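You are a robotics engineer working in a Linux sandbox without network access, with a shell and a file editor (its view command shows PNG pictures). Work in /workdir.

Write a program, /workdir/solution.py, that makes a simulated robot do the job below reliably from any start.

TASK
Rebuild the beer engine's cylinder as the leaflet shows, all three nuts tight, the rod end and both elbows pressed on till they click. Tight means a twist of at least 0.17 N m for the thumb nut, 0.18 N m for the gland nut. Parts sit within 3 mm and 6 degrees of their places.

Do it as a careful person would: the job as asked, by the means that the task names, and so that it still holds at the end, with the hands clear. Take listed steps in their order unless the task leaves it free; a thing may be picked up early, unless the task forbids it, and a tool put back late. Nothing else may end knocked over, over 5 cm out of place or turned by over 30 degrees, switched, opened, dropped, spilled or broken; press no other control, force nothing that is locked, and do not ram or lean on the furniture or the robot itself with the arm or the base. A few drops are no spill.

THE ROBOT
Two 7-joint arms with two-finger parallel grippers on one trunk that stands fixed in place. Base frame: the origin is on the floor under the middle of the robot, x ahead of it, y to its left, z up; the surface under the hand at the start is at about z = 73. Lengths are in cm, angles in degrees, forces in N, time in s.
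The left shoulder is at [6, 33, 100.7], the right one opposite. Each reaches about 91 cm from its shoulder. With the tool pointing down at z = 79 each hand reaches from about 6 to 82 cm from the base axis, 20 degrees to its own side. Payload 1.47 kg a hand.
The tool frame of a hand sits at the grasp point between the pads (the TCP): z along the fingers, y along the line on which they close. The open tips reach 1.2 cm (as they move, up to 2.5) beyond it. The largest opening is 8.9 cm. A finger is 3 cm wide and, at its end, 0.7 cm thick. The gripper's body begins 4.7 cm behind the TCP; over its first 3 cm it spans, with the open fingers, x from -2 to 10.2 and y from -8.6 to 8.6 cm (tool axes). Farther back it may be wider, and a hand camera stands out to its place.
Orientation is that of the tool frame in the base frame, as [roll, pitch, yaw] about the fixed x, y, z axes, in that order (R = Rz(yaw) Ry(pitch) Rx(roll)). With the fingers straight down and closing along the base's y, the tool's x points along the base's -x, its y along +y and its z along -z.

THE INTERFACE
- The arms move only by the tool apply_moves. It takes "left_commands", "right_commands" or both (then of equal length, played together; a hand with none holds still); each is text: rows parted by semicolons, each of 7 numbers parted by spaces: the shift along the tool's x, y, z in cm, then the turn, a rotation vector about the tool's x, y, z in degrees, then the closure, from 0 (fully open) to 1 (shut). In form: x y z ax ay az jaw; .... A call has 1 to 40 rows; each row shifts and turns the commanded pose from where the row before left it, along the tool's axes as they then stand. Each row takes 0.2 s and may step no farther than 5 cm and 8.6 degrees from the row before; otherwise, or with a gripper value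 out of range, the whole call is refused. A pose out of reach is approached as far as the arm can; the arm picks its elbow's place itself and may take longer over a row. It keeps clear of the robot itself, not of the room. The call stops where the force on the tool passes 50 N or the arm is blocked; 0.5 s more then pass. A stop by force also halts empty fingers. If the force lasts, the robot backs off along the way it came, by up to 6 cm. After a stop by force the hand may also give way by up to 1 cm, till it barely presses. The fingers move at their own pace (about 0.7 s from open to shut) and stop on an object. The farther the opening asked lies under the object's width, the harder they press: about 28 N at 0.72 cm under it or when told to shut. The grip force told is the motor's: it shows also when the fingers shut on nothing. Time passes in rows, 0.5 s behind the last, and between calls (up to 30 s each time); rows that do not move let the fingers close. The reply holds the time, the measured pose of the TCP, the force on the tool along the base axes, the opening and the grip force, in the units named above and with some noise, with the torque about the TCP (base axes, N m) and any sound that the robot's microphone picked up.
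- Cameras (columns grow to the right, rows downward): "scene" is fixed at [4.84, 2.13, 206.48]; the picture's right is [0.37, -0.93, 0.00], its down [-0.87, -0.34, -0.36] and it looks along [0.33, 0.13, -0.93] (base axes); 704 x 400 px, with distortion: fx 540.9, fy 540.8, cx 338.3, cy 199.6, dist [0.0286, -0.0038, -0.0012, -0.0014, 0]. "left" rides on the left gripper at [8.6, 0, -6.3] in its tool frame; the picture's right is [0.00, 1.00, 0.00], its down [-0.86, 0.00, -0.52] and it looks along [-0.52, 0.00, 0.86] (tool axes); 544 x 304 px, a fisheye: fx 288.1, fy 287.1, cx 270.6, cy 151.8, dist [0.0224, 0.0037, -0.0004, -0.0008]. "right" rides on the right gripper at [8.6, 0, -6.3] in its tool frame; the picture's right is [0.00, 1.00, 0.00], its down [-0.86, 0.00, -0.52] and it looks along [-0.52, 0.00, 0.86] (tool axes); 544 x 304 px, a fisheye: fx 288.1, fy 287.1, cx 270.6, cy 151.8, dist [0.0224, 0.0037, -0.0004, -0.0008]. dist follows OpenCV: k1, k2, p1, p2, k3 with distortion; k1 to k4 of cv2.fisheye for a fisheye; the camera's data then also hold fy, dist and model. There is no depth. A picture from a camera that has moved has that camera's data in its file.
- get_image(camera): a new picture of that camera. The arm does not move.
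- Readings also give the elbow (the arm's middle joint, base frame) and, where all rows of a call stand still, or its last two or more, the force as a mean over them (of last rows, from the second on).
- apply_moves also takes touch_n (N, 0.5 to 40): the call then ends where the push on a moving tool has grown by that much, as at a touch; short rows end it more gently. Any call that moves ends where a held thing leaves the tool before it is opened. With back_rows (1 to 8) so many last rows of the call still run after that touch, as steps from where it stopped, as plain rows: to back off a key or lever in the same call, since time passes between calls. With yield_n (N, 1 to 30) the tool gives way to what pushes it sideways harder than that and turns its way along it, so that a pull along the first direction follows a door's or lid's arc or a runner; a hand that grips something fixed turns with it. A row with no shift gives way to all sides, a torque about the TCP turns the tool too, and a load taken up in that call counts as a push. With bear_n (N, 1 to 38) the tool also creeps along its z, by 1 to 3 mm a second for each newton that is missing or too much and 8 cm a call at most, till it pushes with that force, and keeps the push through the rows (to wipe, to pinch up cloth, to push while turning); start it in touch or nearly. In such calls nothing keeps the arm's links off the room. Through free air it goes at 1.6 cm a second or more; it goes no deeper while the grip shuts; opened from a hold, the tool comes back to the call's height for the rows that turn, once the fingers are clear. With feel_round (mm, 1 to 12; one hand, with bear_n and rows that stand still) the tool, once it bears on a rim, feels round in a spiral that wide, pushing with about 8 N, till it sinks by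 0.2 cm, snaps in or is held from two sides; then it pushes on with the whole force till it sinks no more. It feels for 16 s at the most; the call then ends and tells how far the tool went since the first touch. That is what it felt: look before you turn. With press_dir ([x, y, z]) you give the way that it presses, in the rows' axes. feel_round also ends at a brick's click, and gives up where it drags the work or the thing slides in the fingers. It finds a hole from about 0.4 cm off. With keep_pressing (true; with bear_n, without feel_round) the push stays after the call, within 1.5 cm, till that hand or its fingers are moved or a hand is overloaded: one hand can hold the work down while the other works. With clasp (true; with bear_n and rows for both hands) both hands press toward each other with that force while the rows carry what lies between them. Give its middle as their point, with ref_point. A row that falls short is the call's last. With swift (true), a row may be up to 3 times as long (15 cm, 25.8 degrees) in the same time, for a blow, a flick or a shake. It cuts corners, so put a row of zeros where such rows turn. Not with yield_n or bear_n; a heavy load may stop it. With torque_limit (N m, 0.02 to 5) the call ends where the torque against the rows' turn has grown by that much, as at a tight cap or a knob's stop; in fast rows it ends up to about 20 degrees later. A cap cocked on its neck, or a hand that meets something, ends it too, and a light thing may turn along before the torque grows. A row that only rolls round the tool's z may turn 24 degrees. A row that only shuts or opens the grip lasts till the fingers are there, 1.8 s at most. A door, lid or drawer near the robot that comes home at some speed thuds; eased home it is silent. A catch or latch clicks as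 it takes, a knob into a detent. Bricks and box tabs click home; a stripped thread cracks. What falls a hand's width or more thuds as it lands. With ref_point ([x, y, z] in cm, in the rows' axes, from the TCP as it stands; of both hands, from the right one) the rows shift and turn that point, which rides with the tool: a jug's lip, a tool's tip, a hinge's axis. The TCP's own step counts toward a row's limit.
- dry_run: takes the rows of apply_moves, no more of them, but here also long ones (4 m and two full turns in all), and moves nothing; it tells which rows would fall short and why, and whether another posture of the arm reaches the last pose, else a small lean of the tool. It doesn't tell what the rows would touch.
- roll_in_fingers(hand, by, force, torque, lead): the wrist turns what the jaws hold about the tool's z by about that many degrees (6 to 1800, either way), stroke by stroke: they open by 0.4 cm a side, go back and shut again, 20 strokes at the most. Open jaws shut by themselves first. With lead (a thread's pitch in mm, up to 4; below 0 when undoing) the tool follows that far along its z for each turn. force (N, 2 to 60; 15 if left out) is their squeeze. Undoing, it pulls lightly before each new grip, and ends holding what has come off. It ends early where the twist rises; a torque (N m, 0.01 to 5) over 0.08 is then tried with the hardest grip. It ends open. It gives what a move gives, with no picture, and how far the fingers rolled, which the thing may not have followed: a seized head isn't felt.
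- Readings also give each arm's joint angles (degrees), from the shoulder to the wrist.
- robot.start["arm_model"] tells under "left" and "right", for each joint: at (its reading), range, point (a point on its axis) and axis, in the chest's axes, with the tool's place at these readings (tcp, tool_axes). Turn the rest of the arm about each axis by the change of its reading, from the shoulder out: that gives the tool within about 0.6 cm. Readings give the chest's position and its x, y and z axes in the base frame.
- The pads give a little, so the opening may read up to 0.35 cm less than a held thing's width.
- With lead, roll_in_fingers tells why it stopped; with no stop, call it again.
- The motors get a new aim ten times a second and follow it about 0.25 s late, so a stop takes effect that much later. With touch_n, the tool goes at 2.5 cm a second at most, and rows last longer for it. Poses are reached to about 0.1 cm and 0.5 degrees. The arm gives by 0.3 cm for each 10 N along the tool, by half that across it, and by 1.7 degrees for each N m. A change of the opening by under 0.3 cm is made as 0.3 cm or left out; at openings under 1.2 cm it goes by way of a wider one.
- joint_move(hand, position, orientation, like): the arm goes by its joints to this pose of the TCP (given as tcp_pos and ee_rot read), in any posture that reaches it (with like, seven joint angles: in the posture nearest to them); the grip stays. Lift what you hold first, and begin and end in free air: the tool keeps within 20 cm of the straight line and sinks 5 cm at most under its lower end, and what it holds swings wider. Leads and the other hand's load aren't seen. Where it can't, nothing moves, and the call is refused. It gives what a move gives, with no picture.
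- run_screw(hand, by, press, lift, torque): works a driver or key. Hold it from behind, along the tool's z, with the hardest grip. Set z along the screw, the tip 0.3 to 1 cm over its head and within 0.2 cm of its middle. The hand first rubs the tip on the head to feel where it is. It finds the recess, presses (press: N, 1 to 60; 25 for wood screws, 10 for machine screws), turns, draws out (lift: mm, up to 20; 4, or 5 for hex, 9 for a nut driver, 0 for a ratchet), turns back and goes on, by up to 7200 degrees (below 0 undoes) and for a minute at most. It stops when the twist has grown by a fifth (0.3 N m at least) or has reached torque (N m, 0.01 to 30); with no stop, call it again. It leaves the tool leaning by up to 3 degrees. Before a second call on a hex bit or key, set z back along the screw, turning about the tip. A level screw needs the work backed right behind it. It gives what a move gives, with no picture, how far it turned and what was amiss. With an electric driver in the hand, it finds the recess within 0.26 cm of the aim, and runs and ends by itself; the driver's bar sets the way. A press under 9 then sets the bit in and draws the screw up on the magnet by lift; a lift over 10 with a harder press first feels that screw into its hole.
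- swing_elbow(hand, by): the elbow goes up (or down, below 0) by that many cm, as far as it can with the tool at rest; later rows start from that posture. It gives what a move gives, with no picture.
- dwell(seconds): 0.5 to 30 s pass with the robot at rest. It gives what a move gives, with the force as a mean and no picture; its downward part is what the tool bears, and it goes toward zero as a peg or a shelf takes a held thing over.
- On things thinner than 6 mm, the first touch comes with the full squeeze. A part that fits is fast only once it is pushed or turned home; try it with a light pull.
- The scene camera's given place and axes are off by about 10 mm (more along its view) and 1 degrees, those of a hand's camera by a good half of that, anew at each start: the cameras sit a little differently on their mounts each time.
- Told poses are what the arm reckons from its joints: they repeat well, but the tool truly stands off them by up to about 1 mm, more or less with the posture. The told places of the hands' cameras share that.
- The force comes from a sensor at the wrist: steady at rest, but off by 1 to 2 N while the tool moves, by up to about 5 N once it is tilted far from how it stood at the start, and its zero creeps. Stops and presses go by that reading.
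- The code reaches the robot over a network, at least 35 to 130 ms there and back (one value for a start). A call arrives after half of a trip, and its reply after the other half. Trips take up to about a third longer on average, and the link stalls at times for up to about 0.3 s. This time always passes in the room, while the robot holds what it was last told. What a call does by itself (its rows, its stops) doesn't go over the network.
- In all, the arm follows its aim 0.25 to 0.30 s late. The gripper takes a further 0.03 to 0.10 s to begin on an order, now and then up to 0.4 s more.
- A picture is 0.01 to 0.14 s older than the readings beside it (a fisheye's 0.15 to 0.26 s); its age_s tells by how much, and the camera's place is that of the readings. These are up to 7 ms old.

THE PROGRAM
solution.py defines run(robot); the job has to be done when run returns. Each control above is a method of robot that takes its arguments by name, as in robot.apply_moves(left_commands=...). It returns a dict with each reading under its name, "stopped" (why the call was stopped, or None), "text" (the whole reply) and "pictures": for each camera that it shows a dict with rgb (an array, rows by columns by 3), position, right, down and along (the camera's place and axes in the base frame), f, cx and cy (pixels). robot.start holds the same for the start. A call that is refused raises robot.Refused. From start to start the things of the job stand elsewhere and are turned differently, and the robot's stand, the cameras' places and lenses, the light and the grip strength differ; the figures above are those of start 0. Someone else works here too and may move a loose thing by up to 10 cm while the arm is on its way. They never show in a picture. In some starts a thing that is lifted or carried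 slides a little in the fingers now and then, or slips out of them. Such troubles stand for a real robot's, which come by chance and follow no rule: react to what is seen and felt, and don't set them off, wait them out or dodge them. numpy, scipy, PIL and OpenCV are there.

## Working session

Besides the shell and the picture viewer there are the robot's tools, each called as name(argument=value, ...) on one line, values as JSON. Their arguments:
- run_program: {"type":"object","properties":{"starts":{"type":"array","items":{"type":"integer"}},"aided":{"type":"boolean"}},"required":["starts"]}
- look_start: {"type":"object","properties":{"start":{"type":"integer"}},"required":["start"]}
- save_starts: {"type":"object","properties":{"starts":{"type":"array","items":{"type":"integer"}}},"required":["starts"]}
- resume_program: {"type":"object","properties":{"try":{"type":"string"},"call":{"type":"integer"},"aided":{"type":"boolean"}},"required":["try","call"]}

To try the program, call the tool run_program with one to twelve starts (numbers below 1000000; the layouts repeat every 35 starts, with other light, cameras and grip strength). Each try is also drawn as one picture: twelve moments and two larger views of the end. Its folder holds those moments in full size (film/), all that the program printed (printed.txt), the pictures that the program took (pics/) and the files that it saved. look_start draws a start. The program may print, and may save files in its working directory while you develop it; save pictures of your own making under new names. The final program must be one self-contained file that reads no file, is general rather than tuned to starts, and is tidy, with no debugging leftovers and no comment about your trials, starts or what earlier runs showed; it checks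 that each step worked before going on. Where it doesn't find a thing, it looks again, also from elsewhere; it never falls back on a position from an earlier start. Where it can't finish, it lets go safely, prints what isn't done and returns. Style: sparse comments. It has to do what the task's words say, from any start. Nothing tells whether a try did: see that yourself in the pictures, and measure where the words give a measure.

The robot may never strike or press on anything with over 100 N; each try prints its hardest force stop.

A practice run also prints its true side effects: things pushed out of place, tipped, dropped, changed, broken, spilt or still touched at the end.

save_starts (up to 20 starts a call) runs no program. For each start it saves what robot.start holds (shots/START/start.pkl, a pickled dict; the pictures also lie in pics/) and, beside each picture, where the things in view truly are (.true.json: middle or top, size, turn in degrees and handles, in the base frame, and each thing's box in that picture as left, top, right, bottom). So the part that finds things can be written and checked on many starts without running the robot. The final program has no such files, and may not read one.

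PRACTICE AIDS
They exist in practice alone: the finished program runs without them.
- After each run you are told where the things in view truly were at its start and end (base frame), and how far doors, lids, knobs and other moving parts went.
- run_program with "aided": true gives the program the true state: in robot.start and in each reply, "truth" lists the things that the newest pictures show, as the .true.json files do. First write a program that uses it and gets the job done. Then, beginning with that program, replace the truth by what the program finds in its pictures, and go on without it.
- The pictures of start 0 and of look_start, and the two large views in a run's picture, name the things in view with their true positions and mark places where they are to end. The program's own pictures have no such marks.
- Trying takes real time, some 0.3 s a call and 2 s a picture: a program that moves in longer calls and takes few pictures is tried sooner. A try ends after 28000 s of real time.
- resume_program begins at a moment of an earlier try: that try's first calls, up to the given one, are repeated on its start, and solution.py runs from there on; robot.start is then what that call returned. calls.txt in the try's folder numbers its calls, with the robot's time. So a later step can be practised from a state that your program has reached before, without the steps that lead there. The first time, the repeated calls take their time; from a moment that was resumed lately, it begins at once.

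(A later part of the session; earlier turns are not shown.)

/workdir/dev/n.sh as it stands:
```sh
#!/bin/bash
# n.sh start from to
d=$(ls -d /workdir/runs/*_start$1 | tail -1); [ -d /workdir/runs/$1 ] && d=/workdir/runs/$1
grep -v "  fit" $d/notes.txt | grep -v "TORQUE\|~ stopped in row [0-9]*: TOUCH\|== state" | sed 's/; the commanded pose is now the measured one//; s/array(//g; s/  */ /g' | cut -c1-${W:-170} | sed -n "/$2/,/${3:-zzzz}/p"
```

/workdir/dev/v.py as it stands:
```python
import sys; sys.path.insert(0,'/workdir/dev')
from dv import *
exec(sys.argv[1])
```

```bash
cd /workdir; dev/n.sh 9 "# upper" "zzzz" | head -14; dev/n.sh 10 "# barrel" "zzzz" | head -64; for s in 22 26 31 70 8 21; do dev/n.sh $s "# upper" "# top" | grep "press\|seated"; done; diff <(sed -n '/def tamp/,/def retake/p' dev/keep/v31/j_handle.py) <(sed -n '/def touch/,/def drag_clear/p' src/j_handle.py) | head -0;  sed -n '/def tamp/,/def retake/p' dev/keep/v31/j_handle.py
```

```text
[430] # upper_seal
[430] move barrel seal right p50 w0.6 s2.2 
[440] close True 0.48 25.8 err [-0.31 0.09 0.08] tilt 1/0
[443] hold err [-0.1 0.1 -0.17] tilt 1/3
[446] lower 0.19 [0.12 0.11 0.18] err [-0.01 0.05 -0.23] tilt 3/0
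[449] seated barrel seal (-0.1,0.1,3.9-4.6 y-60 t0) saw None merit 0.04 n 213
[455] seated barrel seal (-0.1,0.1,3.9-4.6 y-60 t0) saw None merit 0.09 n 273
[455] trouble the barrel seal is not on its seat
[455] !! upper_seal: the barrel seal is not on its seat
[459] seated barrel seal (-0.1,0.1,3.9-4.6 y-60 t0) saw None merit 0.27 n 32
[459] trouble the barrel seal is not on its seat
[498] trouble not found: barrel seal
[498] !! upper_seal: not found: barrel seal
[530] trouble not found: barrel seal
[228] # barrel
[228] move barrel left p0 w5.4 s4.3 
[236] close True 5.4 22.9 err [ 0.04 -0.04 0.02] tilt 0/0
[237] trouble the barrel has left the fingers
[237] !! barrel: the barrel has left the fingers
[248] sought [('barrel', [ 0.2, 32.3, 5.8]), 0, '(0.3,32.3,0.0-11.8 y-68 t0)')] merit 0.17 n 618
[248] move barrel left p0 w5.4 s4.3 
[256] close True 5.36 23.9 err [ 0.08 -0.01 0.02] tilt 0/0
[259] hold err [ 0.05 -0.03 -0.05] tilt 0/0
[264] lower 0.00 [-0.3 0.14 2.72] err [0.05 0.02 0.03] tilt 0/0
[270] press True -0.01:6 0.00:9 -0.02:14 -0.02:16 -0.02:4 -0.02:2 err [-0.01 -0.02 0.05] tilt 0/0
[273] seated barrel (-0.0,-0.0,3.3-15.0 y-98 t0) saw ([-0.02, 0.02, -0.02]), 'tilt 0 yaw 0.0') merit 0.38 n 297
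[273] # piston
[273] move piston left p0 w1.0 s4.3 
[281] close True 1.01 28.0 err [ 0.09 0. -0. ] tilt 0/0
[284] hold err [ 0.04 -0.03 0.06] tilt 0/0
[289] lower -0.04 [0.16 0.5 2.75] err [ 0.13 -0. -0.01] tilt 0/0
[292] seated piston (0.1,-0.0,3.2-24.2 y88 t0) saw ([-0.02, 0.03, -0.11]), 'tilt 0 yaw 0.0') merit 0.51 n 215
[292] # flap
[296] tip [ 0.04 -0.06 0. ] (0.1,-0.0,3.2-24.2 y88 t0)
[296] move piston flap left p-20 w3.4 s3.2 
[304] close True 3.2 5.4 err [ 0.02 -0.11 -0. ] tilt 0/0
[307] hold err [-0.11 -0.34 0.12] tilt 0/1
[311] lower 17.94 [0.14 0.13 0.34] err [-0.11 -0.32 0.21] tilt 6/0
[313] hold err [-0.13 -0.46 0.15] tilt 6/4
[318] lower 17.95 [ 0.11 0.12 -0.13] err [-0.09 -0.37 0.21] tilt 14/0
[320] hold err [-0.05 -0.36 0.22] tilt 14/12
[322] hold err [-0.07 -0.22 0.24] tilt 3/0
[325] lower 17.73 [0.07 0.14 0.59] err [-0.07 -0.22 0.23] tilt 4/0
[325] trouble the piston flap does not go in
[325] !! flap: the piston flap does not go in
[328] ~ heard: thud | stopped in row 11: the held thing left the tool
[328] trouble the piston flap has left the fingers
[328] !! flap: the piston flap has left the fingers
[369] sought [('piston flap', [32. , 41.6, 1.6]), 84, '(32.0,41.3,-0.1-3.5 y33 t90)')] merit 0.78 n 226
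[375] tip [ 0.06 -0.05 0. ] (0.1,-0.0,3.2-24.2 y88 t0)
[375] aside piston flap None (32.0,41.3,-0.1-3.5 y33 t90)
[375] aside piston flap None (32.0,41.3,-0.1-3.5 y33 t90)
[375] no move
[375] trouble no grip for the piston flap
[375] !! flap: no grip for the piston flap
[381] sought [('piston flap', [32.2, 41.6, 1.6]), 90, '(32.0,41.3,-0.1-3.5 y33 t90)')] merit 0.78 n 106
[387] tip [ 0.06 -0.06 0. ] (0.1,-0.0,3.2-24.2 y88 t0)
[387] aside piston flap None (32.0,41.3,-0.1-3.5 y33 t90)
[387] aside piston flap None (32.0,41.3,-0.1-3.5 y33 t90)
[387] no move
[404] sought [('piston flap', [30.5, 42.9, 0.3]), 0, '(30.5,42.9,0.0-0.8 y42 t0)')] merit 0.87 n 119
[404] dragged piston flap
[404] move piston flap left p30 w3.4 s3.5 
[412] close True 3.28 7.0 err [ 0.03 0.04 -0. ] tilt 0/0
[415] hold err [0.09 0.01 0.24] tilt 0/3
[418] lower 12.80 [-0.07 0.32 -0.09] err [ 0.02 -0.04 0.25] tilt 3/0
[419] ~ heard: thud
[421] seated piston flap (0.1,-0.0,6.0-6.8 y2 t0) saw ([-0.01, 0.01, 0. ]), 'tilt 0 yaw 0.0') merit 0.53 n 22
[421] # upper_seal
[421] move barrel seal right p50 w0.6 s2.2 
[432] close True 0.52 26.3 err [ 0.09 -0.15 0.18] tilt 3/0
[435] hold err [-0.03 0.07 -0.11] tilt 3/1
[440] lower 0.82 [0.32 0.19 1.57] err [-0.01 0.01 -0.11] tilt 4/0
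[443] seated barrel seal (-0.6,0.3,13.0-16.9 y-89 t23) saw None merit 0.23 n 198
[449] seated barrel seal (-0.6,0.3,13.0-16.9 y-89 t23) saw ([ 0.1 , -0.1 , 0.04]), 'tilt 1 yaw 0.0') merit 0.18 n 59
[457] press True -0.29:-0 -0.60:-0 
[460] seated barrel seal (-0.9,0.3,12.1-17.5 y-91 t38) saw None merit 0.18 n 241
[464] seated barrel seal (-0.9,0.3,12.1-17.5 y-91 t38) saw None merit 0.02 n 505
[379] seated barrel seal (0.0,0.1,14.4-15.1 y-40 t0) saw ([ 0.04, -0.05, -0.02]), 'tilt 1 yaw -0.0') merit 0.87 n 196
[392] press True 0.00:4 0.02:7 -0.01:12 -0.03:16 0.03:4 0.05:2 0.03:3 
[395] seated barrel seal (-0.1,0.1,14.4-15.1 y-41 t0) saw ([0.02, 0.02, 0.1 ]), 'tilt 1 yaw 0.0') merit 0.82 n 239
[228] seated barrel seal (0.0,-0.0,14.3-15.9 y35 t7) saw ([-0.01, 0.02, 0.29]), 'tilt 4 yaw 0.0') merit 0.90 n 208
[250] press True 0.33:4 0.32:7 0.30:10 0.25:13 0.23:18 0.22:20 -0.08:20 -0.09:23 -0.10:27 -0.11:29 -0.12:31 -0.01:8 0.03:0 0.01:3 0.01:2 
[253] seated barrel seal (-0.1,-0.0,14.4-15.1 y34 t0) saw ([ 0. , 0.01, -0.03]), 'tilt 0 yaw 0.0') merit 0.93 n 257
[265] seated barrel seal (-0.1,-0.0,14.9-15.7 y-55 t2) saw ([-0.01, 0.07, 0.46]), 'tilt 2 yaw 0.0') merit 0.87 n 195
[285] press True 0.45:5 0.26:8 0.03:8 0.01:11 -0.02:14 -0.05:17 -0.07:20 -0.02:6 0.01:3 
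[289] seated barrel seal (0.1,-0.0,14.4-15.1 y-55 t0) saw ([-0.03, -0.04, -0.02]), 'tilt 0 yaw 0.0') merit 0.72 n 258
[217] seated barrel seal (-0.0,-0.0,14.8-15.7 y-116 t2) saw ([-0.02, 0.08, 0.4 ]), 'tilt 2 yaw 0.0') merit 0.90 n 205
[233] press True 0.38:7 0.10:9 -0.05:12 -0.08:17 -0.10:22 -0.11:25 -0.08:5 -0.03:2 
[237] seated barrel seal (0.1,-0.0,14.4-15.1 y-115 t0) saw ([ 0. , -0.01, -0.01]), 'tilt 0 yaw 0.0') merit 0.88 n 229
[225] seated barrel seal (-0.0,0.0,14.4-15.1 y146 t0) saw ([-0.06, -0.02, 0.12]), 'tilt 0 yaw -0.0') merit 0.80 n 202
[239] press True -0.03:4 -0.05:8 -0.05:10 -0.04:14 -0.06:18 -0.01:4 0.01:2 0.00:2 
[242] seated barrel seal (-0.0,0.0,14.4-15.1 y146 t0) saw ([-0.01, -0.06, 0.07]), 'tilt 1 yaw 0.0') merit 0.90 n 237
[380] seated barrel seal (-0.0,-0.1,14.4-15.1 y-109 t0) saw ([ 0.06, 0.03, -0.1 ]), 'tilt 1 yaw 0.0') merit 0.82 n 217
[394] press True -0.08:3 -0.10:7 -0.12:10 -0.11:14 -0.07:1 -0.09:3 -0.08:2 
[397] seated barrel seal (-0.0,-0.0,14.4-15.1 y-109 t0) saw ([-0.01, 0. , -0.09]), 'tilt 0 yaw 0.0') merit 0.87 n 248
    def tamp(self, part, opening, top, click=False):
        """Presses a part home with the finger tips, which stand that far apart; top is the height of its upper face."""
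        best = None
        pose = inv(self.base.pose) @ part.pose
        for hand in self.workers:
            for pitch in (0, 15, -15, 30, -34, 40, 50, 66):
                for yaw in (0,) if part.round else range(0, 360, 30):
                    grip = Grip(opening, top * UP, yaw, pitch, (-1.4 * np.sign(pitch), 0), abs(pitch) / 45, 0)
                    score, tool = self.takes(hand, part, grip, [hand.base @ pose])
                    if score[0] - grip.cost > (BARRED / 2 if best is None else best[0]):
                        best = score[0] - grip.cost, hand, tool[0]
        if best is None:
            raise Trouble(f"no way to press the {part.name}")
        _, hand, tool = best
        hand.other.park()
        hand.jaws(opening)
        hand.travel(above(tool, 1.8) @ shift(z=-HOVER))
        tool = self.look_at_seat(hand, hand.shoot(), None) @ inv(hand.base) @ tool
        hand.go(above(tool, 1.8), 1)
        hand.tare()
        hand.go(tool, 0.15, still=2, touch_n=3)
        home = self.press(hand, tool[2, 3], click=click)
        hand.go(above(tool, 1.8))
        hand.go(above(tool, 1.8) @ shift(z=-HOVER), still=2)
        return hand, home

    def retake(self, part, seat):
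```

```bash
cd /workdir; python3 dev/v.py "
calls(14,240,257,'left'); calls(6,364,378,'left')
show_pics(14,[239,243,257,264])"
```

```text
240 apply 20  [ 29.88  42.9  110.07] [-179.9   -0.1  -69.8] op 1.28 0.0 F [0.6, 0.2, 0.7] M [-0.03, 0.09, -0.01] 
241 apply 1  [ 29.88  42.9  110.07] [-179.9   -0.1  -69.8] op 1.28 0.0 F [0.5, 0.4, 0.7] M [-0.07, 0.08, 0.0] 
242 apply 1  [ 29.88  42.91 110.07] [-179.9   -0.1  -69.8] op 1.28 0.0 F [0.9, 0.2, 0.6] M [-0.04, 0.13, 0.0] 
243 joint 1 {'hand': 'right', 'position': [60.77, 3.1, 98.5], 'orientation': [179.9, 34.1, -90.0], 'like': [24.51017414209176, 25.629866962524655, 0.0, 87.5727844470872, 37.321968323754696, 57.40180183768356, 96.46026549232585]} [ 29.88  42.89 110.07] [-179.9   -0.1  -69.8] op 1.28 0.1 F [0.8, 0.3, 0.8] M [-0.06, 0.12, -0.01] 
244 apply 1  [ 29.88  42.9  110.07] [-179.9   -0.1  -69.8] op 1.28 0.1 F [0.9, 0.4, 1.0] M [-0.07, 0.13, -0.01] 
245 pic right
246 apply 1  [ 29.88  42.9  110.07] [-179.9   -0.1  -69.8] op 1.28 0.0 F [0.6, 0.3, 0.9] M [-0.05, 0.09, 0.0] 
247 apply 1  [ 29.88  42.9  110.07] [-179.9   -0.1  -69.8] op 1.28 0.0 F [0.8, 0.1, 1.1] M [-0.03, 0.12, 0.0] 
248 apply 1 {'touch_n': 3} [ 29.88  42.9  110.07] [-179.9   -0.1  -69.8] op 1.28 0.1 F [0.8, 0.2, 0.9] M [-0.05, 0.12, -0.01] STOP
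249 apply 1  [ 29.87  42.9  110.08] [-179.9   -0.1  -69.8] op 1.28 0.0 F [0.8, 0.1, 0.9] M [-0.04, 0.12, 0.0] 
250 apply 1  [ 29.85  42.89 110.08] [-179.9   -0.1  -69.8] op 1.28 0.0 F [0.8, 0.4, 0.9] M [-0.08, 0.13, -0.01] 
251 apply 1  [ 29.86  42.9  110.08] [-179.9   -0.1  -69.8] op 1.28 0.1 F [0.7, 0.3, 0.9] M [-0.06, 0.11, -0.01] 
252 apply 1  [ 29.85  42.89 110.08] [-179.9   -0.1  -69.8] op 1.28 0.0 F [0.6, 0.4, 1.1] M [-0.07, 0.09, -0.01] 
253 apply 1  [ 29.86  42.9  110.08] [-179.9   -0.1  -69.8] op 1.28 0.1 F [0.7, 0.4, 0.5] M [-0.07, 0.1, 0.0] 
254 apply 1  [ 29.88  42.9  110.07] [-179.9   -0.1  -69.8] op 1.28 0.0 F [0.6, 0.5, 0.8] M [-0.09, 0.1, -0.01] 
255 apply 1  [ 29.89  42.9  110.07] [-179.9   -0.1  -69.8] op 1.28 0.0 F [0.8, 0.5, 0.6] M [-0.08, 0.12, 0.0] 
256 apply 1  [ 29.88  42.9  110.07] [-179.9   -0.1  -69.8] op 1.28 0.0 F [0.4, 0.5, 0.7] M [-0.08, 0.07, -0.01] 
257 pic right
364 pic left
365 apply 8  [65.82 11.85 92.63] [-179.9   34.1 -120.1] op 5.08 0.1 F [0.4, 0.3, 0.1] M [-0.04, 0.03, 0.01] 
366 apply 3  [65.83 11.87 92.61] [-179.9   34.1 -120.1] op 5.08 0.0 F [0.3, 0.3, 0.0] M [-0.04, 0.02, 0.01] 
367 apply 15 {'touch_n': 3} [65.81 11.84 91.34] [ 180.    34.  -120.1] op 5.08 0.4 F [0.4, 0.2, 0.7] M [0.0, 0.07, 0.03] STOP
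368 apply 4  [65.81 11.83 91.3 ] [-179.8   34.2 -120. ] op 5.12 1.9 F [0.5, 0.6, 6.3] M [0.06, 0.15, 0.03] 
369 apply 3  [65.72 11.82 90.63] [ 179.9   34.  -119.9] op 5.47 16.1 F [-1.9, 1.4, 5.1] M [0.03, 0.19, 0.01] 
370 apply 3  [65.72 11.82 90.62] [ 179.7   34.  -120. ] op 5.47 15.7 F [-4.1, 2.1, 9.3] M [0.13, 0.35, 0.01] 
371 apply 3  [65.67 11.84 90.58] [ 179.6   34.  -120. ] op 5.47 16.1 F [-5.5, 2.7, 12.4] M [0.16, 0.42, 0.0] 
372 apply 3  [65.63 11.88 90.53] [ 179.5   34.  -120. ] op 5.47 16.7 F [-6.4, 3.1, 16.8] M [0.23, 0.62, 0.03] 
373 apply 3  [65.62 11.87 90.53] [ 179.5   34.1 -120. ] op 5.47 16.4 F [-7.2, 3.6, 20.8] M [0.31, 0.67, 0.01] 
374 apply 4  [65.56 11.87 90.55] [-179.7   33.9 -119.7] op 5.47 16.0 F [0.6, 0.0, 4.2] M [0.05, 0.12, 0.04] 
375 apply 3  [65.56 11.91 90.57] [-179.9   33.8 -119.8] op 5.47 15.2 F [0.0, -0.5, 2.5] M [-0.01, 0.09, 0.04] 
376 apply 3  [65.72 11.87 92.39] [-179.9   33.9 -119.8] op 4.8 0.2 F [0.5, 0.2, 0.0] M [-0.02, 0.04, 0.02] STOP
377 apply 2  [65.81 11.85 92.61] [-179.9   33.9 -119.8] op 5.12 0.1 F [0.5, 0.1, -0.4] M [0.02, 0.04, 0.03] 
378 apply 6  [63.79  8.48 98.41] [-179.9   33.9 -119.8] op 5.12 0.0 F [0.7, 0.2, 0.0] M [-0.02, 0.06, 0.03] 
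```

View /tmp/m.png

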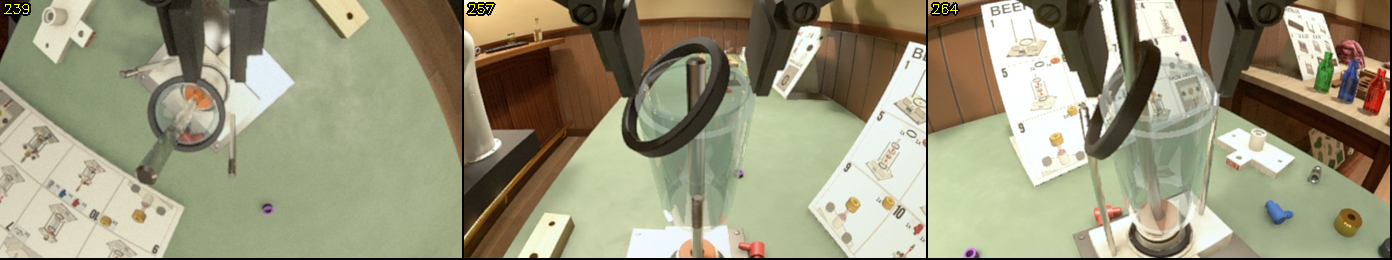

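```bash
cd /workdir; python3 dev/v.py "
truths(10,'barrel seal',434,444); calls(10,434,443,'right')
show_fits(10,435,435,sc=460)"; dev/n.sh 9 "# piston" "# upper" | head -50
```

```text
434 apply_moves [([55.8, -3.2, 99.1], -86.0, 3), ([55.8, -3.0, 76.5], -155.0, 0)]
436 apply_moves [([55.8, -2.9, 97.8], -86.0, 4), ([55.8, -3.0, 76.5], -155.0, 0)]
437 apply_moves [([55.8, -2.9, 97.9], -86.0, 4), ([55.8, -3.0, 76.5], -155.0, 0)]
438 apply_moves [([55.7, -2.9, 98.0], -86.0, 4), ([55.8, -3.0, 76.5], -155.0, 0)]
440 apply_moves [([55.7, -2.9, 88.5], -86.0, 4), ([55.8, -3.0, 76.5], -155.0, 0)]
441 apply_moves [([55.6, -2.7, 88.1], -88.0, 17), ([55.8, -3.0, 76.6], -155.0, 1)]
442 apply_moves [([55.2, -2.7, 87.9], -89.0, 23), ([55.8, -3.0, 76.5], -155.0, 0)]
434 apply 24  [ 53.06  -3.3  101.4 ] [-179.5  -50.2   74.3] op 0.52 26.5 F [0.2, -0.5, -0.3] M [0.06, 0.05, 0.0] 
435 pic right
436 apply 2  [ 53.04  -3.   100.15] [-179.8  -50.9   74.5] op 0.52 26.3 F [0.1, -0.6, -0.2] M [0.06, 0.04, -0.02] 
437 apply 2  [ 53.03  -3.   100.17] [-179.8  -50.9   74.6] op 0.52 26.2 F [0.0, -0.5, -0.2] M [0.06, 0.03, -0.02] 
438 apply 2  [ 52.92  -3.02 100.25] [-179.8  -50.9   74.5] op 0.52 26.8 F [0.1, -0.5, -0.3] M [0.07, 0.03, -0.02] 
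439 apply 3  [ 52.93  -3.03 100.26] [-179.8  -50.9   74.5] op 0.52 26.4 F [0.0, -0.3, -0.3] M [0.05, 0.03, -0.03] 
440 apply 37 {'touch_n': 3} [52.92 -2.96 90.78] [-179.9  -50.9   74.6] op 0.52 26.6 F [0.4, -0.3, 1.3] M [0.09, 0.06, 0.03] STOP
441 apply 1  [52.88 -2.94 90.89] [-179.1  -50.8   74. ] op 1.28 0.0 F [-1.1, -0.3, 2.4] M [0.07, 0.05, 0.0] 
442 apply 16 {'touch_n': 6} [51.5  -8.23 95.19] [-179.2  -50.7   74.1] op 1.28 0.1 F [0.1, -0.4, -0.4] M [0.08, 0.04, -0.01] 
443 pic right
[335] # piston
[335] move piston left p0 w1.0 s3.3 
[345] close True 0.96 27.8 err [ 0. -0.06 -0. ] tilt 0/0
[348] hold err [ 0.02 0. -0.37] tilt 1/1
[350] hold err [-0.03 0.01 -0.41] tilt 1/0
[355] lower 0.37 [0.07 0.01 1.66] err [ 0.06 -0.04 -0.44] tilt 0/0
[356] hold err [ 0.04 -0.02 -0.44] tilt 0/0
[365] press False 0.38:6 0.41:10 0.39:14 0.39:19 0.43:22 0.42:23 0.42:26 0.39:6 0.38:1 err [ 0.03 -0.07 -0.44] tilt 0/0
[368] seated piston (-0.1,-0.0,3.2-24.2 y150 t0) saw ([0.04, 0.06, 0.13]), 'tilt 0 yaw 0.0') merit 0.67 n 205
[368] # flap
[372] tip [-0.04 -0.11 0. ] (-0.1,-0.0,3.2-24.2 y150 t0)
[372] move piston flap right p20 w3.4 s3.6 
[383] close True 3.24 10.2 err [ 0.06 0.01 -0. ] tilt 0/0
[385] ~ heard: thud | stopped in row 10: the held thing left the tool
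[385] trouble the piston flap has left the fingers
[385] !! flap: the piston flap has left the fingers
[397] sought [('piston flap', [-12.6, -5.5, 0.4]), 0, '(-12.6,-5.5,0.0-0.8 y-93 t0)')] merit 0.94 n 129
[401] tip [-0.09 -0.1 0. ] (-0.1,-0.0,3.2-24.2 y150 t0)
[401] move piston flap right p20 w3.4 s3.7 
[412] close True 3.27 10.2 err [ 0.01 -0. -0. ] tilt 0/0
[415] hold err [0.19 0.17 0.4 ] tilt 0/2
[418] lower 17.57 [0.04 0.05 0.1 ] err [0.05 0.12 0.39] tilt 6/0
[420] hold err [0.09 0.1 0.39] tilt 6/8
[422] hold err [0.08 0.06 0.46] tilt 2/0
[427] lower 12.78 [-0.16 -0.26 0.1 ] err [0.04 0.09 0.38] tilt 2/0
[428] ~ heard: thud
[430] seated piston flap (-0.1,-0.0,6.0-6.8 y-68 t0) saw ([ 0.01, 0. , -0.05]), 'tilt 0 yaw -0.0') merit 0.57 n 19
[430] # upper_seal
```

View /tmp/m.png

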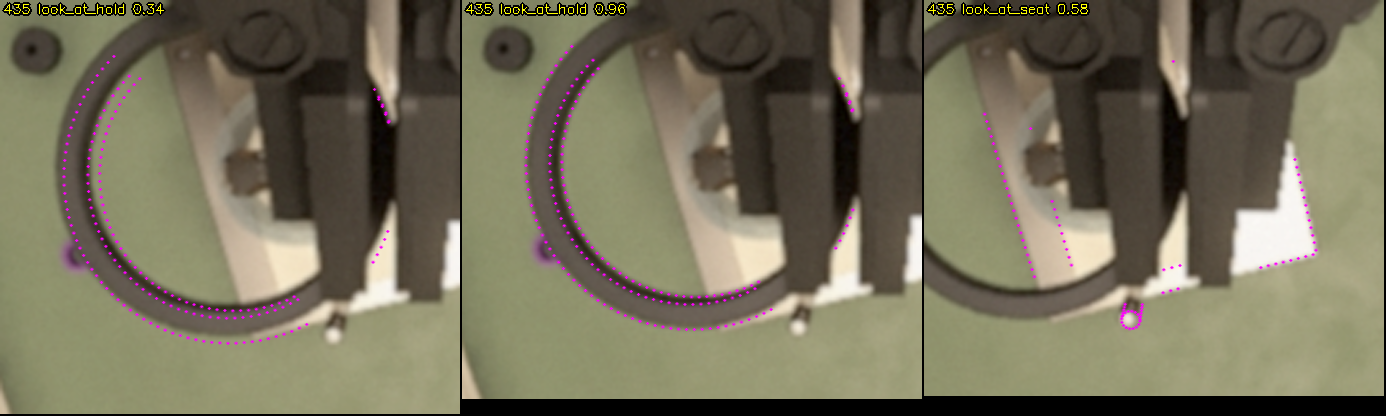

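```bash
cd /workdir; python3 dev/v.py "
truths(9,'cylinder barrel',326,446)
print()
truths(9,'barrel seal',128,135);truths(9,'barrel seal',318,331)
show_fits(9,144,144,sc=600,tags=['look_at_hold'])" | cut -c1-150 | head -60; sed -n '/^\[141\]/,/^\[147\]/p;/^\[293\]/,/^\[305\]/p' runs/032_start9/notes.txt | cut -c1-150
```

```text
326 apply_moves [([65.8, 11.9, 82.2], -140.0, 1)]
327 apply_moves [([65.8, 11.9, 82.2], -139.0, 1)]
347 apply_moves [([74.8, 9.6, 77.9], -98.0, 101)]
348 get_image [([74.6, 9.7, 78.2], -99.0, 100)]
349 apply_moves [([74.8, 9.8, 77.2], -92.0, 108)]

128 apply_moves [([65.9, 12.0, 76.6], 86.0, 1), ([54.6, 25.3, 73.3], -157.0, 0)]
132 apply_moves [([65.7, 12.1, 76.7], 85.0, 1), ([54.6, 25.3, 73.3], -157.0, 0)]
318 apply_moves [([65.9, 12.0, 76.6], 84.0, 1), ([54.6, 25.3, 73.3], -157.0, 0)]
[141] close True 5.31 27.3 err [-0.03 -0.    0.02] tilt 0/0
[144]   fit look_at_hold [ 0.01 -0.    0.    0.37  0.    0.  ] n 215 share 0.33
[144]   fit look_at_hold [-0.25 -0.    0.51  2.44  0.    0.  ] n 234 share 0.40
[144]   fit look_at_hold [-0.17 -0.01  0.37  1.85  0.    0.  ] n 228 share 0.43
[144] hold err [-0.07 -0.1  -0.51] tilt 1/0
[144]   fit look_at_seat [ 0.02 -0.01  0.01 -0.18] n 737 share 0.63
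[147]   ~ stopped in row 3: TOUCH
[293] move barrel left p0 w5.4 s3.3 
[296]   fit resting_fit [ 0.14 -0.34  0.    0.12  0.13  0.  ] n 304 share 0.30
[296]   fit resting_fit [ 0.14 -0.34 -0.    0.02  0.01  0.  ] n 303 share 0.30
[298]   fit resting_fit [ 0.   -0.07 -0.03 -0.53 -0.15  0.  ] n 335 share 0.27
[298]   fit resting_fit [ 0.01 -0.06  0.   -0.07 -0.03  0.  ] n 337 share 0.24
[298]   fit resting_fit [ 0.17  0.03 -0.07  0.33 -1.79  0.  ] n 642 share 0.34
[298]   fit resting_fit [ 0.   -0.05 -0.    0.04  0.03  0.  ] n 640 share 0.28
[301] close True 5.28 22.4 err [ 0.29 -0.    0.02] tilt 0/0
[304]   fit look_at_hold [ 0.    0.   -0.   -0.18  0.    0.  ] n 224 share 0.41
[304]   fit look_at_hold [ 0.01 -0.    0.12  2.42  0.    0.  ] n 231 share 0.35
[304]   fit look_at_hold [0.01 0.   0.13 2.41 0.   0.  ] n 232 share 0.34
[304] hold err [ 0.15 -0.29  0.01] tilt 0/0
[304]   fit look_at_seat [-0.    0.01  0.03 -0.27] n 807 share 0.58
[307]   ~ stopped in row 8: TOUCH
[307] lower 0.57 [-0.32  0.19  1.28] err [ 0.17 -0.36 -0.  ] tilt 1/0
[312] sidestep True [65.69 12.16] err [ 0.12 -0.35  0.06] tilt 0/0
[313]   ~ stopped in row 8: TOUCH
[313] lower 0.45 [-0.19  0.17  1.15] err [ 0.2  -0.31  0.02] tilt 0/0
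[319] sidestep True [65.69 12.16] err [ 0.11 -0.32  0.03] tilt 0/0
[320]   ~ stopped in row 4: TOUCH
[320] lower -0.06 [0.11 0.67 1.25] err [ 0.15 -0.26  0.03] tilt 1/0
[326] press True -0.06:6 -0.07:8 -0.08:12 -0.10:16 -0.10:4 -0.10:1 err [ 0.12 -0.29  0.07] tilt 1/0
[329]   fit look_at_seat [ 0.01  0.03  0.   -0.07] n 713 share 0.65
[329]   fit misfit [ 0.   -0.01 -0.25  0.2   0.05  0.  ] n 276 share 0.48
[329] seated barrel (0.0,-0.1,3.3-15.1 y-139 t1) saw (array([ 0.01, -0.01, -0.25]), 'tilt 0 yaw 0.0') merit 0.27 n 276
[335]   fit look_at_seat [0.05 0.02 0.01 0.02] n 753 share 0.70
[335]   fit misfit [ 0.   -0.13 -0.04  0.22 -0.06  0.  ] n 494 share 0.47
[335]   fit misfit [-0.   -0.13 -0.33 -1.08 -0.21  0.  ] n 501 share 0.35
[335]   fit misfit [-0.06  0.12 -0.2  -0.01  0.35  0.  ] n 509 share 0.26
[335]   fit misfit [ 0.   -0.05  0.18 -0.09  0.03  0.  ] n 529 share 0.25
[335] seated barrel (0.0,-0.1,3.3-15.1 y-139 t1) saw (array([-0.1 ,  0.05, -0.04]), 'tilt 0 yaw 0.0') merit 0.13 n 529
[335] == state 05
[335] # piston
[335] move piston left p0 w1.0 s3.3 
[340]   fit resting_fit [ 0.01 -0.05 -0.03  0.05 -0.31  0.  ] n 217 share 0.61
[340]   fit resting_fit [ 0.01 -0.05  0.   -0.   -0.04  0.  ] n 219 share 0.58
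[342]   fit resting_fit [-0.06  0.04 -0.05  0.2  -0.37  0.  ] n 235 share 0.64
[342]   fit resting_fit [-0.05  0.04 -0.    0.01 -0.01  0.  ] n 236 share 0.68
[342]   fit resting_fit [ 0.02  0.01 -0.03  0.13 -0.24  0.  ] n 455 share 0.56
[342]   fit resting_fit [ 0.04  0.01  0.    0.05 -0.07  0.  ] n 455 share 0.58
[345] close True 0.96 27.8 err [ 0.   -0.06 -0.  ] tilt 0/0
[348]   fit look_at_hold [ 0.   -0.01  0.    0.01  0.    0.  ] n 168 share 0.39
[348]   fit look_at_hold [-0.   -0.01  0.02 -1.    0.    0.  ] n 170 share 0.44
[348]   fit look_at_hold [-0.   -0.01  0.02 -1.01  0.    0.  ] n 170 share 0.44
[348] hold err [ 0.02  0.   -0.37] tilt 1/1
[348]   fit look_at_seat [-0.02  0.01  0.    0.03] n 441 share 0.65
[350]   fit look_at_hold [0.   0.   0.   0.04 0.   0.  ] n 178 share 0.74
[350]   fit look_at_hold [ 0.05  0.    0.15 -0.22  0.    0.  ] n 183 share 0.76
[350] hold err [-0.03  0.01 -0.41] tilt 1/0
[355]   ~ stopped in row 38: TOUCH
[355] lower 0.37 [0.07 0.01 1.66] err [ 0.06 -0.04 -0.44] tilt 0/0
[356]   fit look_at_hold [0.   0.01 0.   0.19 0.   0.  ] n 179 share 0.72
[356]   fit look_at_hold [0.   0.01 0.14 0.09 0.   0.  ] n 181 share 0.74
[356] hold err [ 0.04 -0.02 -0.44] tilt 0/0
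[365] press False 0.38:6 0.41:10 0.39:14 0.39:19 0.43:22 0.42:23 0.42:26 0.39:6 0.38:1 err [ 0.03 -0.07 -0.44] tilt 0/0
[368]   fit look_at_seat [0.03 0.02 0.   0.04] n 545 share 0.71
[368]   fit misfit [-0.03 -0.07  0.13  0.1   0.12  0.  ] n 205 share 0.82
[368] seated piston (-0.1,-0.0,3.2-24.2 y150 t0) saw (array([0.04, 0.06, 0.13]), 'tilt 0 yaw 0.0') merit 0.67 n 205
[368] == state 06
[368] # flap
[372] tip [-0.04 -0.11  0.  ] (-0.1,-0.0,3.2-24.2 y150 t0)
[372] move piston flap right p20 w3.4 s3.6 
[378]   fit resting_fit [-0.14 -0.05 -0.    0.3   1.76  0.  ] n 111 share 0.60
[378]   fit resting_fit [ 0.02  0.02 -0.   -0.    0.    0.  ] n 112 share 0.80
[380]   fit resting_fit [-0.05 -0.02 -0.02 -0.38 -0.06  0.  ] n 129 share 0.83
[380]   fit resting_fit [-0.04 -0.02 -0.   -0.   -0.    0.  ] n 129 share 0.81
[380]   fit resting_fit [ 0.02 -0.    0.01 -0.73 -0.87  0.  ] n 240 share 0.78
[380]   fit resting_fit [ 0.02  0.01  0.   -0.   -0.01  0.  ] n 241 share 0.78
[383] close True 3.24 10.2 err [ 0.06  0.01 -0.  ] tilt 0/0
[385]   ~ heard: thud | stopped in row 10: the held thing left the tool; the commanded pose is now the measured one
[385] trouble the piston flap has left the fingers
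[385] !! flap: the piston flap has left the fingers
[397] sought [('piston flap', array([-12.6,  -5.5,   0.4]), 0, '(-12.6,-5.5,0.0-0.8 y-93 t0)')] merit 0.94 n 129
[401] tip [-0.09 -0.1   0.  ] (-0.1,-0.0,3.2-24.2 y150 t0)
[401] move piston flap right p20 w3.4 s3.7 
[407]   fit resting_fit [-0.01 -0.   -0.02 -1.07  1.74  0.  ] n 111 share 0.85
[407]   fit resting_fit [-0.02 -0.   -0.   -0.    0.    0.  ] n 112 share 0.83
[409]   fit resting_fit [-0.03 -0.01 -0.02  0.23 -0.11  0.  ] n 130 share 0.79
[409]   fit resting_fit [-0.02 -0.01 -0.    0.   -0.    0.  ] n 129 share 0.80
[409]   fit resting_fit [ 0.01 -0.   -0.01 -0.7  -0.27  0.  ] n 239 share 0.80
[409]   fit resting_fit [ 0.01  0.   -0.   -0.   -0.    0.  ] n 241 share 0.80
[412] close True 3.27 10.2 err [ 0.01 -0.   -0.  ] tilt 0/0
[415]   fit look_at_hold [ 0.02 -0.    0.02  0.15  0.    0.  ] n 120 share 0.52
[415]   fit look_at_hold [-0.27  0.01  0.33 -2.59  0.    0.  ] n 123 share 0.80
[415] hold err [0.19 0.17 0.4 ] tilt 0/2
[415]   fit look_at_seat [-0.02 -0.03  0.    0.02] n 481 share 0.60
[418]   ~ stopped in row 9: TOUCH
[418] lower 17.57 [0.04 0.05 0.1 ] err [0.05 0.12 0.39] tilt 6/0
[420]   fit look_at_hold [-0.01  0.   -0.01 -0.14  0.    0.  ] n 125 share 0.53
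[420]   fit look_at_hold [ 0.12 -0.    0.15 -8.13  0.    0.  ] n 131 share 0.85
[420] hold err [0.09 0.1  0.39] tilt 6/8
[420]   fit look_at_seat [-0.01  0.    0.    0.01] n 470 share 0.60
[422]   fit look_at_hold [-0.01 -0.02 -0.02 -0.21  0.    0.  ] n 128 share 0.85
[422]   fit look_at_hold [ 0.14 -0.01  0.03 -4.84  0.    0.  ] n 127 share 0.68
[422] hold err [0.08 0.06 0.46] tilt 2/0
[427] lower 12.78 [-0.16 -0.26  0.1 ] err [0.04 0.09 0.38] tilt 2/0
[428]   ~ heard: thud
[430]   fit look_at_seat [-0.06  0.03 -0.    0.02] n 485 share 0.65
[430]   fit misfit [-0.   -0.01 -0.05  0.16 -0.08  0.  ] n 19 share 0.87
[430] seated piston flap (-0.1,-0.0,6.0-6.8 y-68 t0) saw (array([ 0.01,  0.  , -0.05]), 'tilt 0 yaw -0.0') merit 0.57 n 19
[430] == state 07
[430] # upper_seal
[430] move barrel seal right p50 w0.6 s2.2 
[435]   fit resting_fit [-0.04  0.04  0.02 -0.46  0.35  0.  ] n 238 share 0.91
[435]   fit resting_fit [-0.03  0.04  0.   -0.01  0.    0.  ] n 238 share 0.90
[437]   fit resting_fit [-0.03  0.    0.05 -0.26 -0.33  0.  ] n 257 share 0.93
[437]   fit resting_fit [-0.    0.02  0.   -0.01  0.    0.  ] n 256 share 0.90
[437]   fit resting_fit [-0.02 -0.02  0.06 -0.19  0.32  0.  ] n 494 share 0.90
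[437]   fit resting_fit [-0.   -0.01  0.01 -0.    0.    0.  ] n 494 share 0.89
[440] close True 0.48 25.8 err [-0.31  0.09  0.08] tilt 1/0
[443]   fit look_at_hold [0.   0.   0.   0.03 0.   0.  ] n 181 share 0.18
[443]   fit look_at_hold [-0.05 -0.01 -0.54  2.51  0.    0.  ] n 182 share 0.76
[443] hold err [-0.1   0.1  -0.17] tilt 1/3
[443]   fit look_at_seat [0.01 0.03 0.   0.02] n 131 share 0.61
[446] lower 0.19 [0.12 0.11 0.18] err [-0.01  0.05 -0.23] tilt 3/0
[449]   fit look_at_seat [ 0.01 -0.   -0.01  0.05] n 328 share 0.67
[449]   fit misfit [-0.   -0.01 -0.03  0.1   0.04  0.  ] n 213 share 0.09
[449] seated barrel seal (-0.1,0.1,3.9-4.6 y-60 t0) saw None merit 0.04 n 213
[455]   fit look_at_seat [ 0.07 -0.04  0.02 -0.07] n 562 share 0.81
[455]   fit misfit [ 0.05 -0.07  0.1   0.38  0.04  0.  ] n 392 share 0.16
[455]   fit misfit [ 0.05 -0.1  -0.12  0.2   0.51  0.  ] n 399 share 0.15
[455]   fit misfit [ 0.07 -0.12 -0.12  0.52 -0.37  0.  ] n 396 share 0.15
[455]   fit misfit [-0.06 -0.21 -0.11  0.31  1.13  0.  ] n 388 share 0.15
[455]   fit misfit [-0.05 -0.25 -0.15  0.74  0.53  0.  ] n 376 share 0.15
[455]   fit misfit [ 0.24 -0.2   0.18 -0.55  2.07  0.  ] n 354 share 0.17
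[455]   fit misfit [ 0.23 -0.21 -0.01  0.02 -0.52  0.  ] n 343 share 0.20
[455]   fit misfit [ 0.27 -0.2  -0.31  0.88  0.25  0.  ] n 332 share 0.19
[455]   fit misfit [ 0.45 -0.03 -0.36  1.07 -1.19  0.  ] n 302 share 0.22
[455]   fit misfit [ 0.46 -0.05 -0.59  0.05  1.21  0.  ] n 277 share 0.21
[455]   fit misfit [ 0.1   0.02 -0.18  0.41 -0.17  0.  ] n 256 share 0.12
[455]   fit misfit [ 0.15  0.11 -0.01 -0.05 -0.37  0.  ] n 253 share 0.09
[455]   fit misfit [0.06 0.14 0.   0.35 0.28 0.  ] n 256 share 0.10
[455]   fit misfit [ 0.18 -0.3   0.01 -0.49 -1.    0.  ] n 242 share 0.14
[455]   fit misfit [-0.01 -0.21 -0.1  -0.23  0.07  0.  ] n 258 share 0.14
[455]   fit misfit [-0.14 -0.1  -0.07  0.08  0.9   0.  ] n 272 share 0.16
[455]   fit misfit [-0.05  0.01 -0.03  0.23  1.49  0.  ] n 263 share 0.16
[455]   fit misfit [-0.    0.11 -0.18 -0.12  1.42  0.  ] n 273 share 0.14
[455] seated barrel seal (-0.1,0.1,3.9-4.6 y-60 t0) saw None merit 0.09 n 273
[455] trouble the barrel seal is not on its seat
[455] !! upper_seal: the barrel seal is not on its seat
[459]   fit look_at_seat [ 0.06 -0.02  0.02 -0.03] n 484 share 0.79
[459]   fit misfit [-0.02 -0.02  0.08  2.22  3.2   0.  ] n 433 share 0.14
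[459]   fit misfit [-0.05 -0.17  0.07 -0.87 -0.83  0.  ] n 441 share 0.17
[459]   fit misfit [-0.02 -0.01 -0.03  0.33  0.07  0.  ] n 444 share 0.18
[459]   fit misfit [-0.13  0.18  0.05  2.63  0.27  0.  ] n 420 share 0.19
[459]   fit misfit [ 0.02  0.06 -0.14  2.18 -0.19  0.  ] n 358 share 0.20
[459]   fit misfit [-0.01  0.01 -0.11  0.5   1.04  0.  ] n 293 share 0.17
[459]   fit misfit [-0.15  0.09  0.03 -1.33  1.4   0.  ] n 189 share 0.22
[459]   fit misfit [-0.11 -0.12  0.06 -0.08  1.33  0.  ] n 126 share 0.22
[459]   fit misfit [-0.09 -0.1   0.08  1.51  0.12  0.  ] n 97 share 0.18
[459]   fit misfit [-0.03  0.02 -0.18 -0.17 -0.96  0.  ] n 64 share 0.12
[459]   fit misfit [ 0.03 -0.    0.25  0.02  0.12  0.  ] n 61 share 0.18
[459]   fit misfit [-0.01 -0.   -0.09  0.68  3.39  0.  ] n 59 share 0.20
[459]   fit misfit [-0.    0.01 -0.07 -0.63  0.72  0.  ] n 61 share 0.14
[459]   fit misfit [ 0.    0.01  0.01 -0.56  0.68  0.  ] n 58 share 0.09
[459]   fit misfit [-0.    0.    0.29  0.06 -2.01  0.  ] n 61 share 0.07
[459]   fit misfit [-0.   -0.   -0.   -0.46  1.47  0.  ] n 67 share 0.30
[459]   fit misfit [ 0.   -0.01  0.01 -0.76  1.42  0.  ] n 64 share 0.47
[459]   fit misfit [-0.01 -0.   -0.02  1.68 -0.58  0.  ] n 32 share 0.48
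[459] seated barrel seal (-0.1,0.1,3.9-4.6 y-60 t0) saw None merit 0.27 n 32
[459] trouble the barrel seal is not on its seat
[498] trouble not found: barrel seal
[498] !! upper_seal: not found: barrel seal
[530] trouble not found: barrel seal
[530] !! upper_seal: not found: barrel seal
[566] trouble not found: barrel seal
[566] !! upper_seal: not found: barrel seal
[602] trouble not found: barrel seal
[602] !! upper_seal: not found: barrel seal
[634] trouble not found: barrel seal
[634] !! upper_seal: not found: barrel seal
[634] !! NOT DONE upper_seal
[635] !! real 1431 cpu 150
```

View /tmp/m.png

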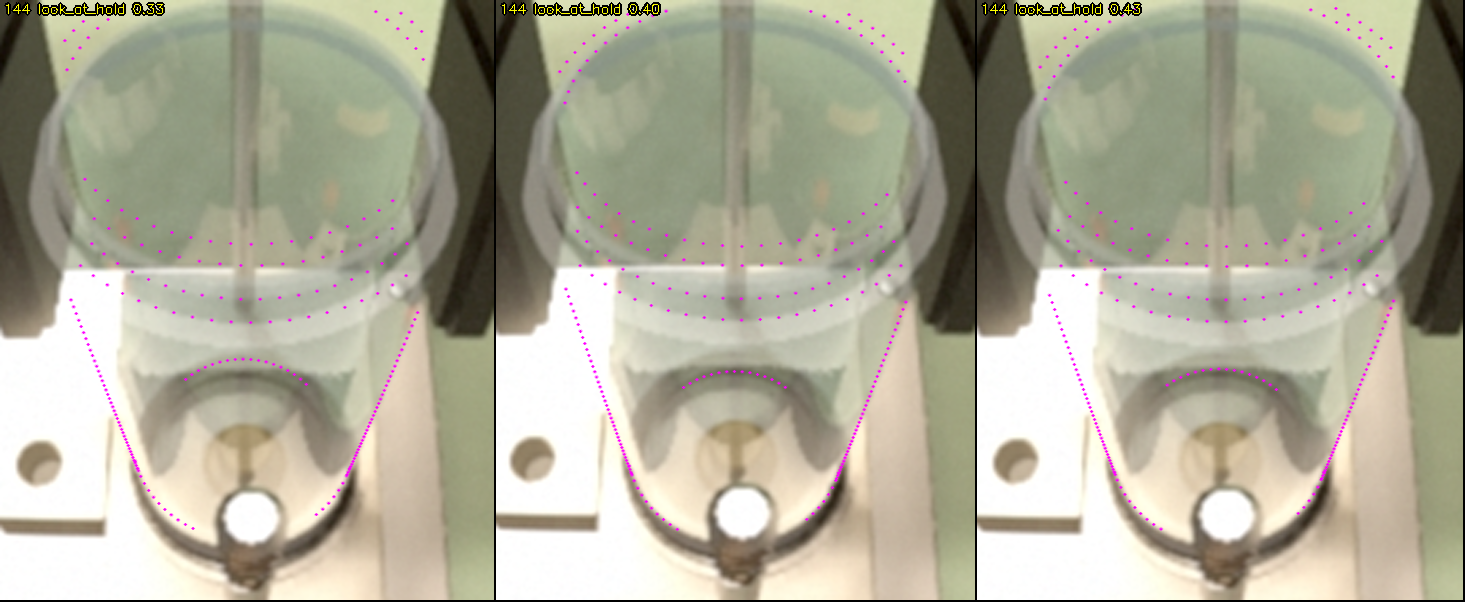

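```bash
cd /workdir; python3 dev/v.py "
c,sh=cell_of(9,'05')
h=c.hands[0]; p=part_of(c,'piston'); b=part_of(c,'barrel')
calls(9,345,349,'left'); truths(9,'piston',344,350)
T=pose_of(c.log[345][2],'left'); G=inv(T)@p.pose; p.pose=None
T=pose_of(c.log[346][2],'left')
h.held,h.grip=p,G
for row in c.log[347][1]['left_commands'].split(';'):
    r=np.array(row.split(),float); T=T@frame(r[:3],turn(r[3:6]))
    P=p.balls(T@G); print((T@G)[:3,3].round(1), 'gap %.2f'%cdist(P[:,:3],b.balls()[:,:3]).min(), 'all %.2f'%h.clearance([T],1,h.obstacles(),None,h.load())[0])
print(c.log[347][2]['text'][-200:])
"
```

```text
345 apply 1  [68.2  47.53 90.32] [-179.9   -0.5   15.1] op 0.96 27.8 F [0.3, -0.2, -0.1] M [0.02, 0.04, -0.02] 
346 apply 7  [68.26 47.53 93.33] [-179.9   -0.3   15.1] op 0.96 27.8 F [0.6, 0.0, -1.4] M [0.02, 0.11, -0.03] 
347 apply 15  [ 65.7   12.02 107.1 ] [179.9  -0.2 -14.9] op 0.96 27.6 F [0.0, 0.2, -1.2] M [-0.05, 0.03, -0.03] 
348 pic left
349 apply 3  [ 65.87  12.07 109.44] [179.7  -0.7 -14.9] op 0.96 28.0 F [0.1, -0.1, -1.4] M [0.02, 0.05, -0.02] 
344 apply_moves [([68.2, 47.5, 83.5], 180.0, 0)]
345 apply_moves [([68.2, 47.5, 83.5], -180.0, 0)]
346 apply_moves [([68.2, 47.5, 83.8], -180.0, 0)]
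347 apply_moves [([65.5, 12.1, 97.6], 150.0, 1)]
349 apply_moves [([65.7, 12.1, 99.9], 150.0, 1)]
[68.2 47.5 77.5] gap 30.92 all 3.00
[67.2 44.3 78.7] gap 27.57 all 3.00
[66.2 41.  80. ] gap 24.25 all 3.00
[65.2 37.7 81.2] gap 20.97 all 3.00
[64.2 34.4 82.4] gap 17.73 all 3.00
[63.2 31.1 83.6] gap 14.55 all 3.00
[62.2 27.8 84.9] gap 11.52 all 3.00
[61.2 24.6 86.1] gap 8.62 all 3.00
[60.2 21.3 87.3] gap 6.07 all 3.00
[59.2 18.  88.5] gap 4.32 all 3.00
[58.2 14.7 89.8] gap 3.98 all 3.00
[62.  13.4 89.8] gap 1.72 all 1.57
[65.8 12.  89.8] gap 1.76 all 1.61
[65.8 12.  89.8] gap 1.76 all 1.61
[65.8 12.  89.8] gap 1.76 all 1.61

right_elbow: [-10.9, -35.5, 125.09]
left joints allow a turn about the tool's z of: [190.0, -170.0]
chest position: [0.0, 0.01, 100.68]
chest axes: [[1.0, 0.0, 0.0], [0.0, 1.0, 0.0], [0.0, 0.0, 1.0]]
```

```bash
cd /workdir; W=130 dev/n.sh 21 "# clear" "# lower" | head -50; echo; W=130 dev/n.sh 21 "# gland" "zzz" | head -40
```

```text
[46] # clear_the_way
[46] aside inlet elbow None (-5.5,-3.4,0.1-2.5 y-9 t90)
[70] sought [('inlet elbow', [-5.7, -3.7, 1.3]), 93, '(-5.5,-3.7,0.1-2.5 y-9 t90)')] merit 0.55 n 149
[70] dragged inlet elbow
[70] aside inlet elbow None (-5.5,-3.7,0.1-2.5 y-9 t90)
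[98] sought [('inlet elbow', [-6.6, -4. , 1.7]), 2, '(-5.5,-4.1,0.1-2.5 y-7 t90)')] merit 0.42 n 139
[98] dragged inlet elbow
[98] aside inlet elbow ('left', 'lean 61 w3.3 g4.4 c0.0 s5.1') (-5.5,-4.1,0.1-2.5 y-7 t90)
[105] aside inlet elbow None (-5.5,-4.1,0.1-2.5 y-7 t90)
[105] trouble no grip for the inlet elbow
[118] sought [('inlet elbow', [-5.6, -4.1, 1.1]), 90, '(-5.5,-4.1,0.1-2.5 y-7 t90)')] merit 0.38 n 191
[118] aside inlet elbow None (-5.5,-4.1,0.1-2.5 y-7 t90)
[142] sought [('inlet elbow', [-5.4, -4.3, 1.2]), 90, '(-5.3,-4.2,0.1-2.5 y-5 t90)')] merit 0.56 n 184
[142] dragged inlet elbow
[142] aside inlet elbow None (-5.3,-4.2,0.1-2.5 y-5 t90)
[170] sought [('inlet elbow', [-5.5, -4.3, 1.2]), 92, '(-5.4,-4.2,0.1-2.5 y-2 t90)')] merit 0.55 n 219
[170] dragged inlet elbow
[170] aside inlet elbow None (-5.4,-4.2,0.1-2.5 y-2 t90)
[194] sought [('inlet elbow', [-6.2, -4.5, 1.6]), 16, '(-5.4,-4.5,0.1-2.5 y-3 t90)')] merit 0.49 n 144
[194] dragged inlet elbow
[194] aside inlet elbow None (-5.4,-4.5,0.1-2.5 y-3 t90)
[194] trouble no grip for the inlet elbow
[204] sought [('inlet elbow', [-5.7, -4.5, 1.3]), 79, '(-5.4,-4.5,0.1-2.5 y-3 t90)')] merit 0.52 n 198
[204] # lower_seal

[694] # gland_nut
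[694] move gland nut left p0 w3.4 s4.1 
[702] close True 3.52 27.7 err [-0.02 -0.13 -0.06] tilt 0/2
[703] ~ stopped in row 7: the held thing left the tool
[703] trouble the gland nut has left the fingers
[703] !! gland_nut: the gland nut has left the fingers
[715] sought [('gland nut', [-14.4, -19.9, 1. ]), 0, '(-14.4,-19.9,0.0-2.0 y44 t0)')] merit 0.60 n 138
[715] move gland nut left p0 w3.4 s4.1 
[728] close True 3.47 27.0 err [-0.03 -0.06 -0.08] tilt 0/3
[731] hold err [-0.01 -0.02 -0.02] tilt 3/0
[736] lower 0.72 [ 0.18 -0.18 0.9 ] err [ 0.01 -0.05 -0.03] tilt 3/0
[745] press True 0.70:6 0.02:4 0.02:9 0.02:13 0.01:16 0.02:3 0.02:1 0.02:1 0.02:1 err [ 0.02 0.01 -0.03] tilt 0/0
[753] wind False 454 twist -0.02 err [ 0.05 -0.08 -0.04] tilt 0/0
[755] caught True
[771] strain 1115 0.47/0.25 (0.2,-0.0,18.4-20.4 y32 t0)
[771] wind True 1115 twist 0.47 err [ 0.01 -0.04 -0.08] tilt 0/0
[774] seated gland nut (0.2,-0.0,18.4-20.4 y32 t0) saw ([-0.03, -0.04, -0.11]), 'tilt 2 yaw -0.0') merit 0.70 n 101
[774] # inlet_elbow
[774] aside inlet elbow None (-5.4,-4.5,0.1-2.5 y-3 t90)
[774] no move
[832] sought [('inlet elbow', [-5.6, -4. , 1.2]), 91, '(-5.5,-4.1,0.5-2.6 y-175 t90)')] merit 0.52 n 276
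[832] dragged inlet elbow
[832] aside inlet elbow None (-5.5,-4.1,0.5-2.6 y-175 t90)
[832] no move
[884] sought [('inlet elbow', [-5.7, -3.7, 1.3]), 89, '(-5.6,-3.8,0.1-2.5 y3 t90)')] merit 0.55 n 254
[884] dragged inlet elbow
[884] aside inlet elbow None (-5.6,-3.8,0.1-2.5 y3 t90)
[884] no move
[944] sought [('inlet elbow', [-5.7, -3.7, 1.1]), 90, '(-5.5,-3.7,0.1-2.5 y8 t90)')] merit 0.44 n 271
[944] dragged inlet elbow
[944] aside inlet elbow None (-5.5,-3.7,0.1-2.5 y8 t90)
[944] no move
[1000] sought [('inlet elbow', [-5.7, -3.7, 1.3]), 86, '(-5.6,-3.7,0.3-2.5 y12 t90)')] merit 0.43 n 212
[1000] dragged inlet elbow
[1000] aside inlet elbow None (-5.6,-3.7,0.3-2.5 y12 t90)
[1000] no move
[1050] sought [('inlet elbow', [-5.7, -3.8, 1.4]), 91, '(-5.6,-3.8,0.1-2.5 y7 t90)')] merit 0.47 n 276
[1050] dragged inlet elbow
[1050] aside inlet elbow None (-5.6,-3.8,0.1-2.5 y7 t90)
[1050] no move
```

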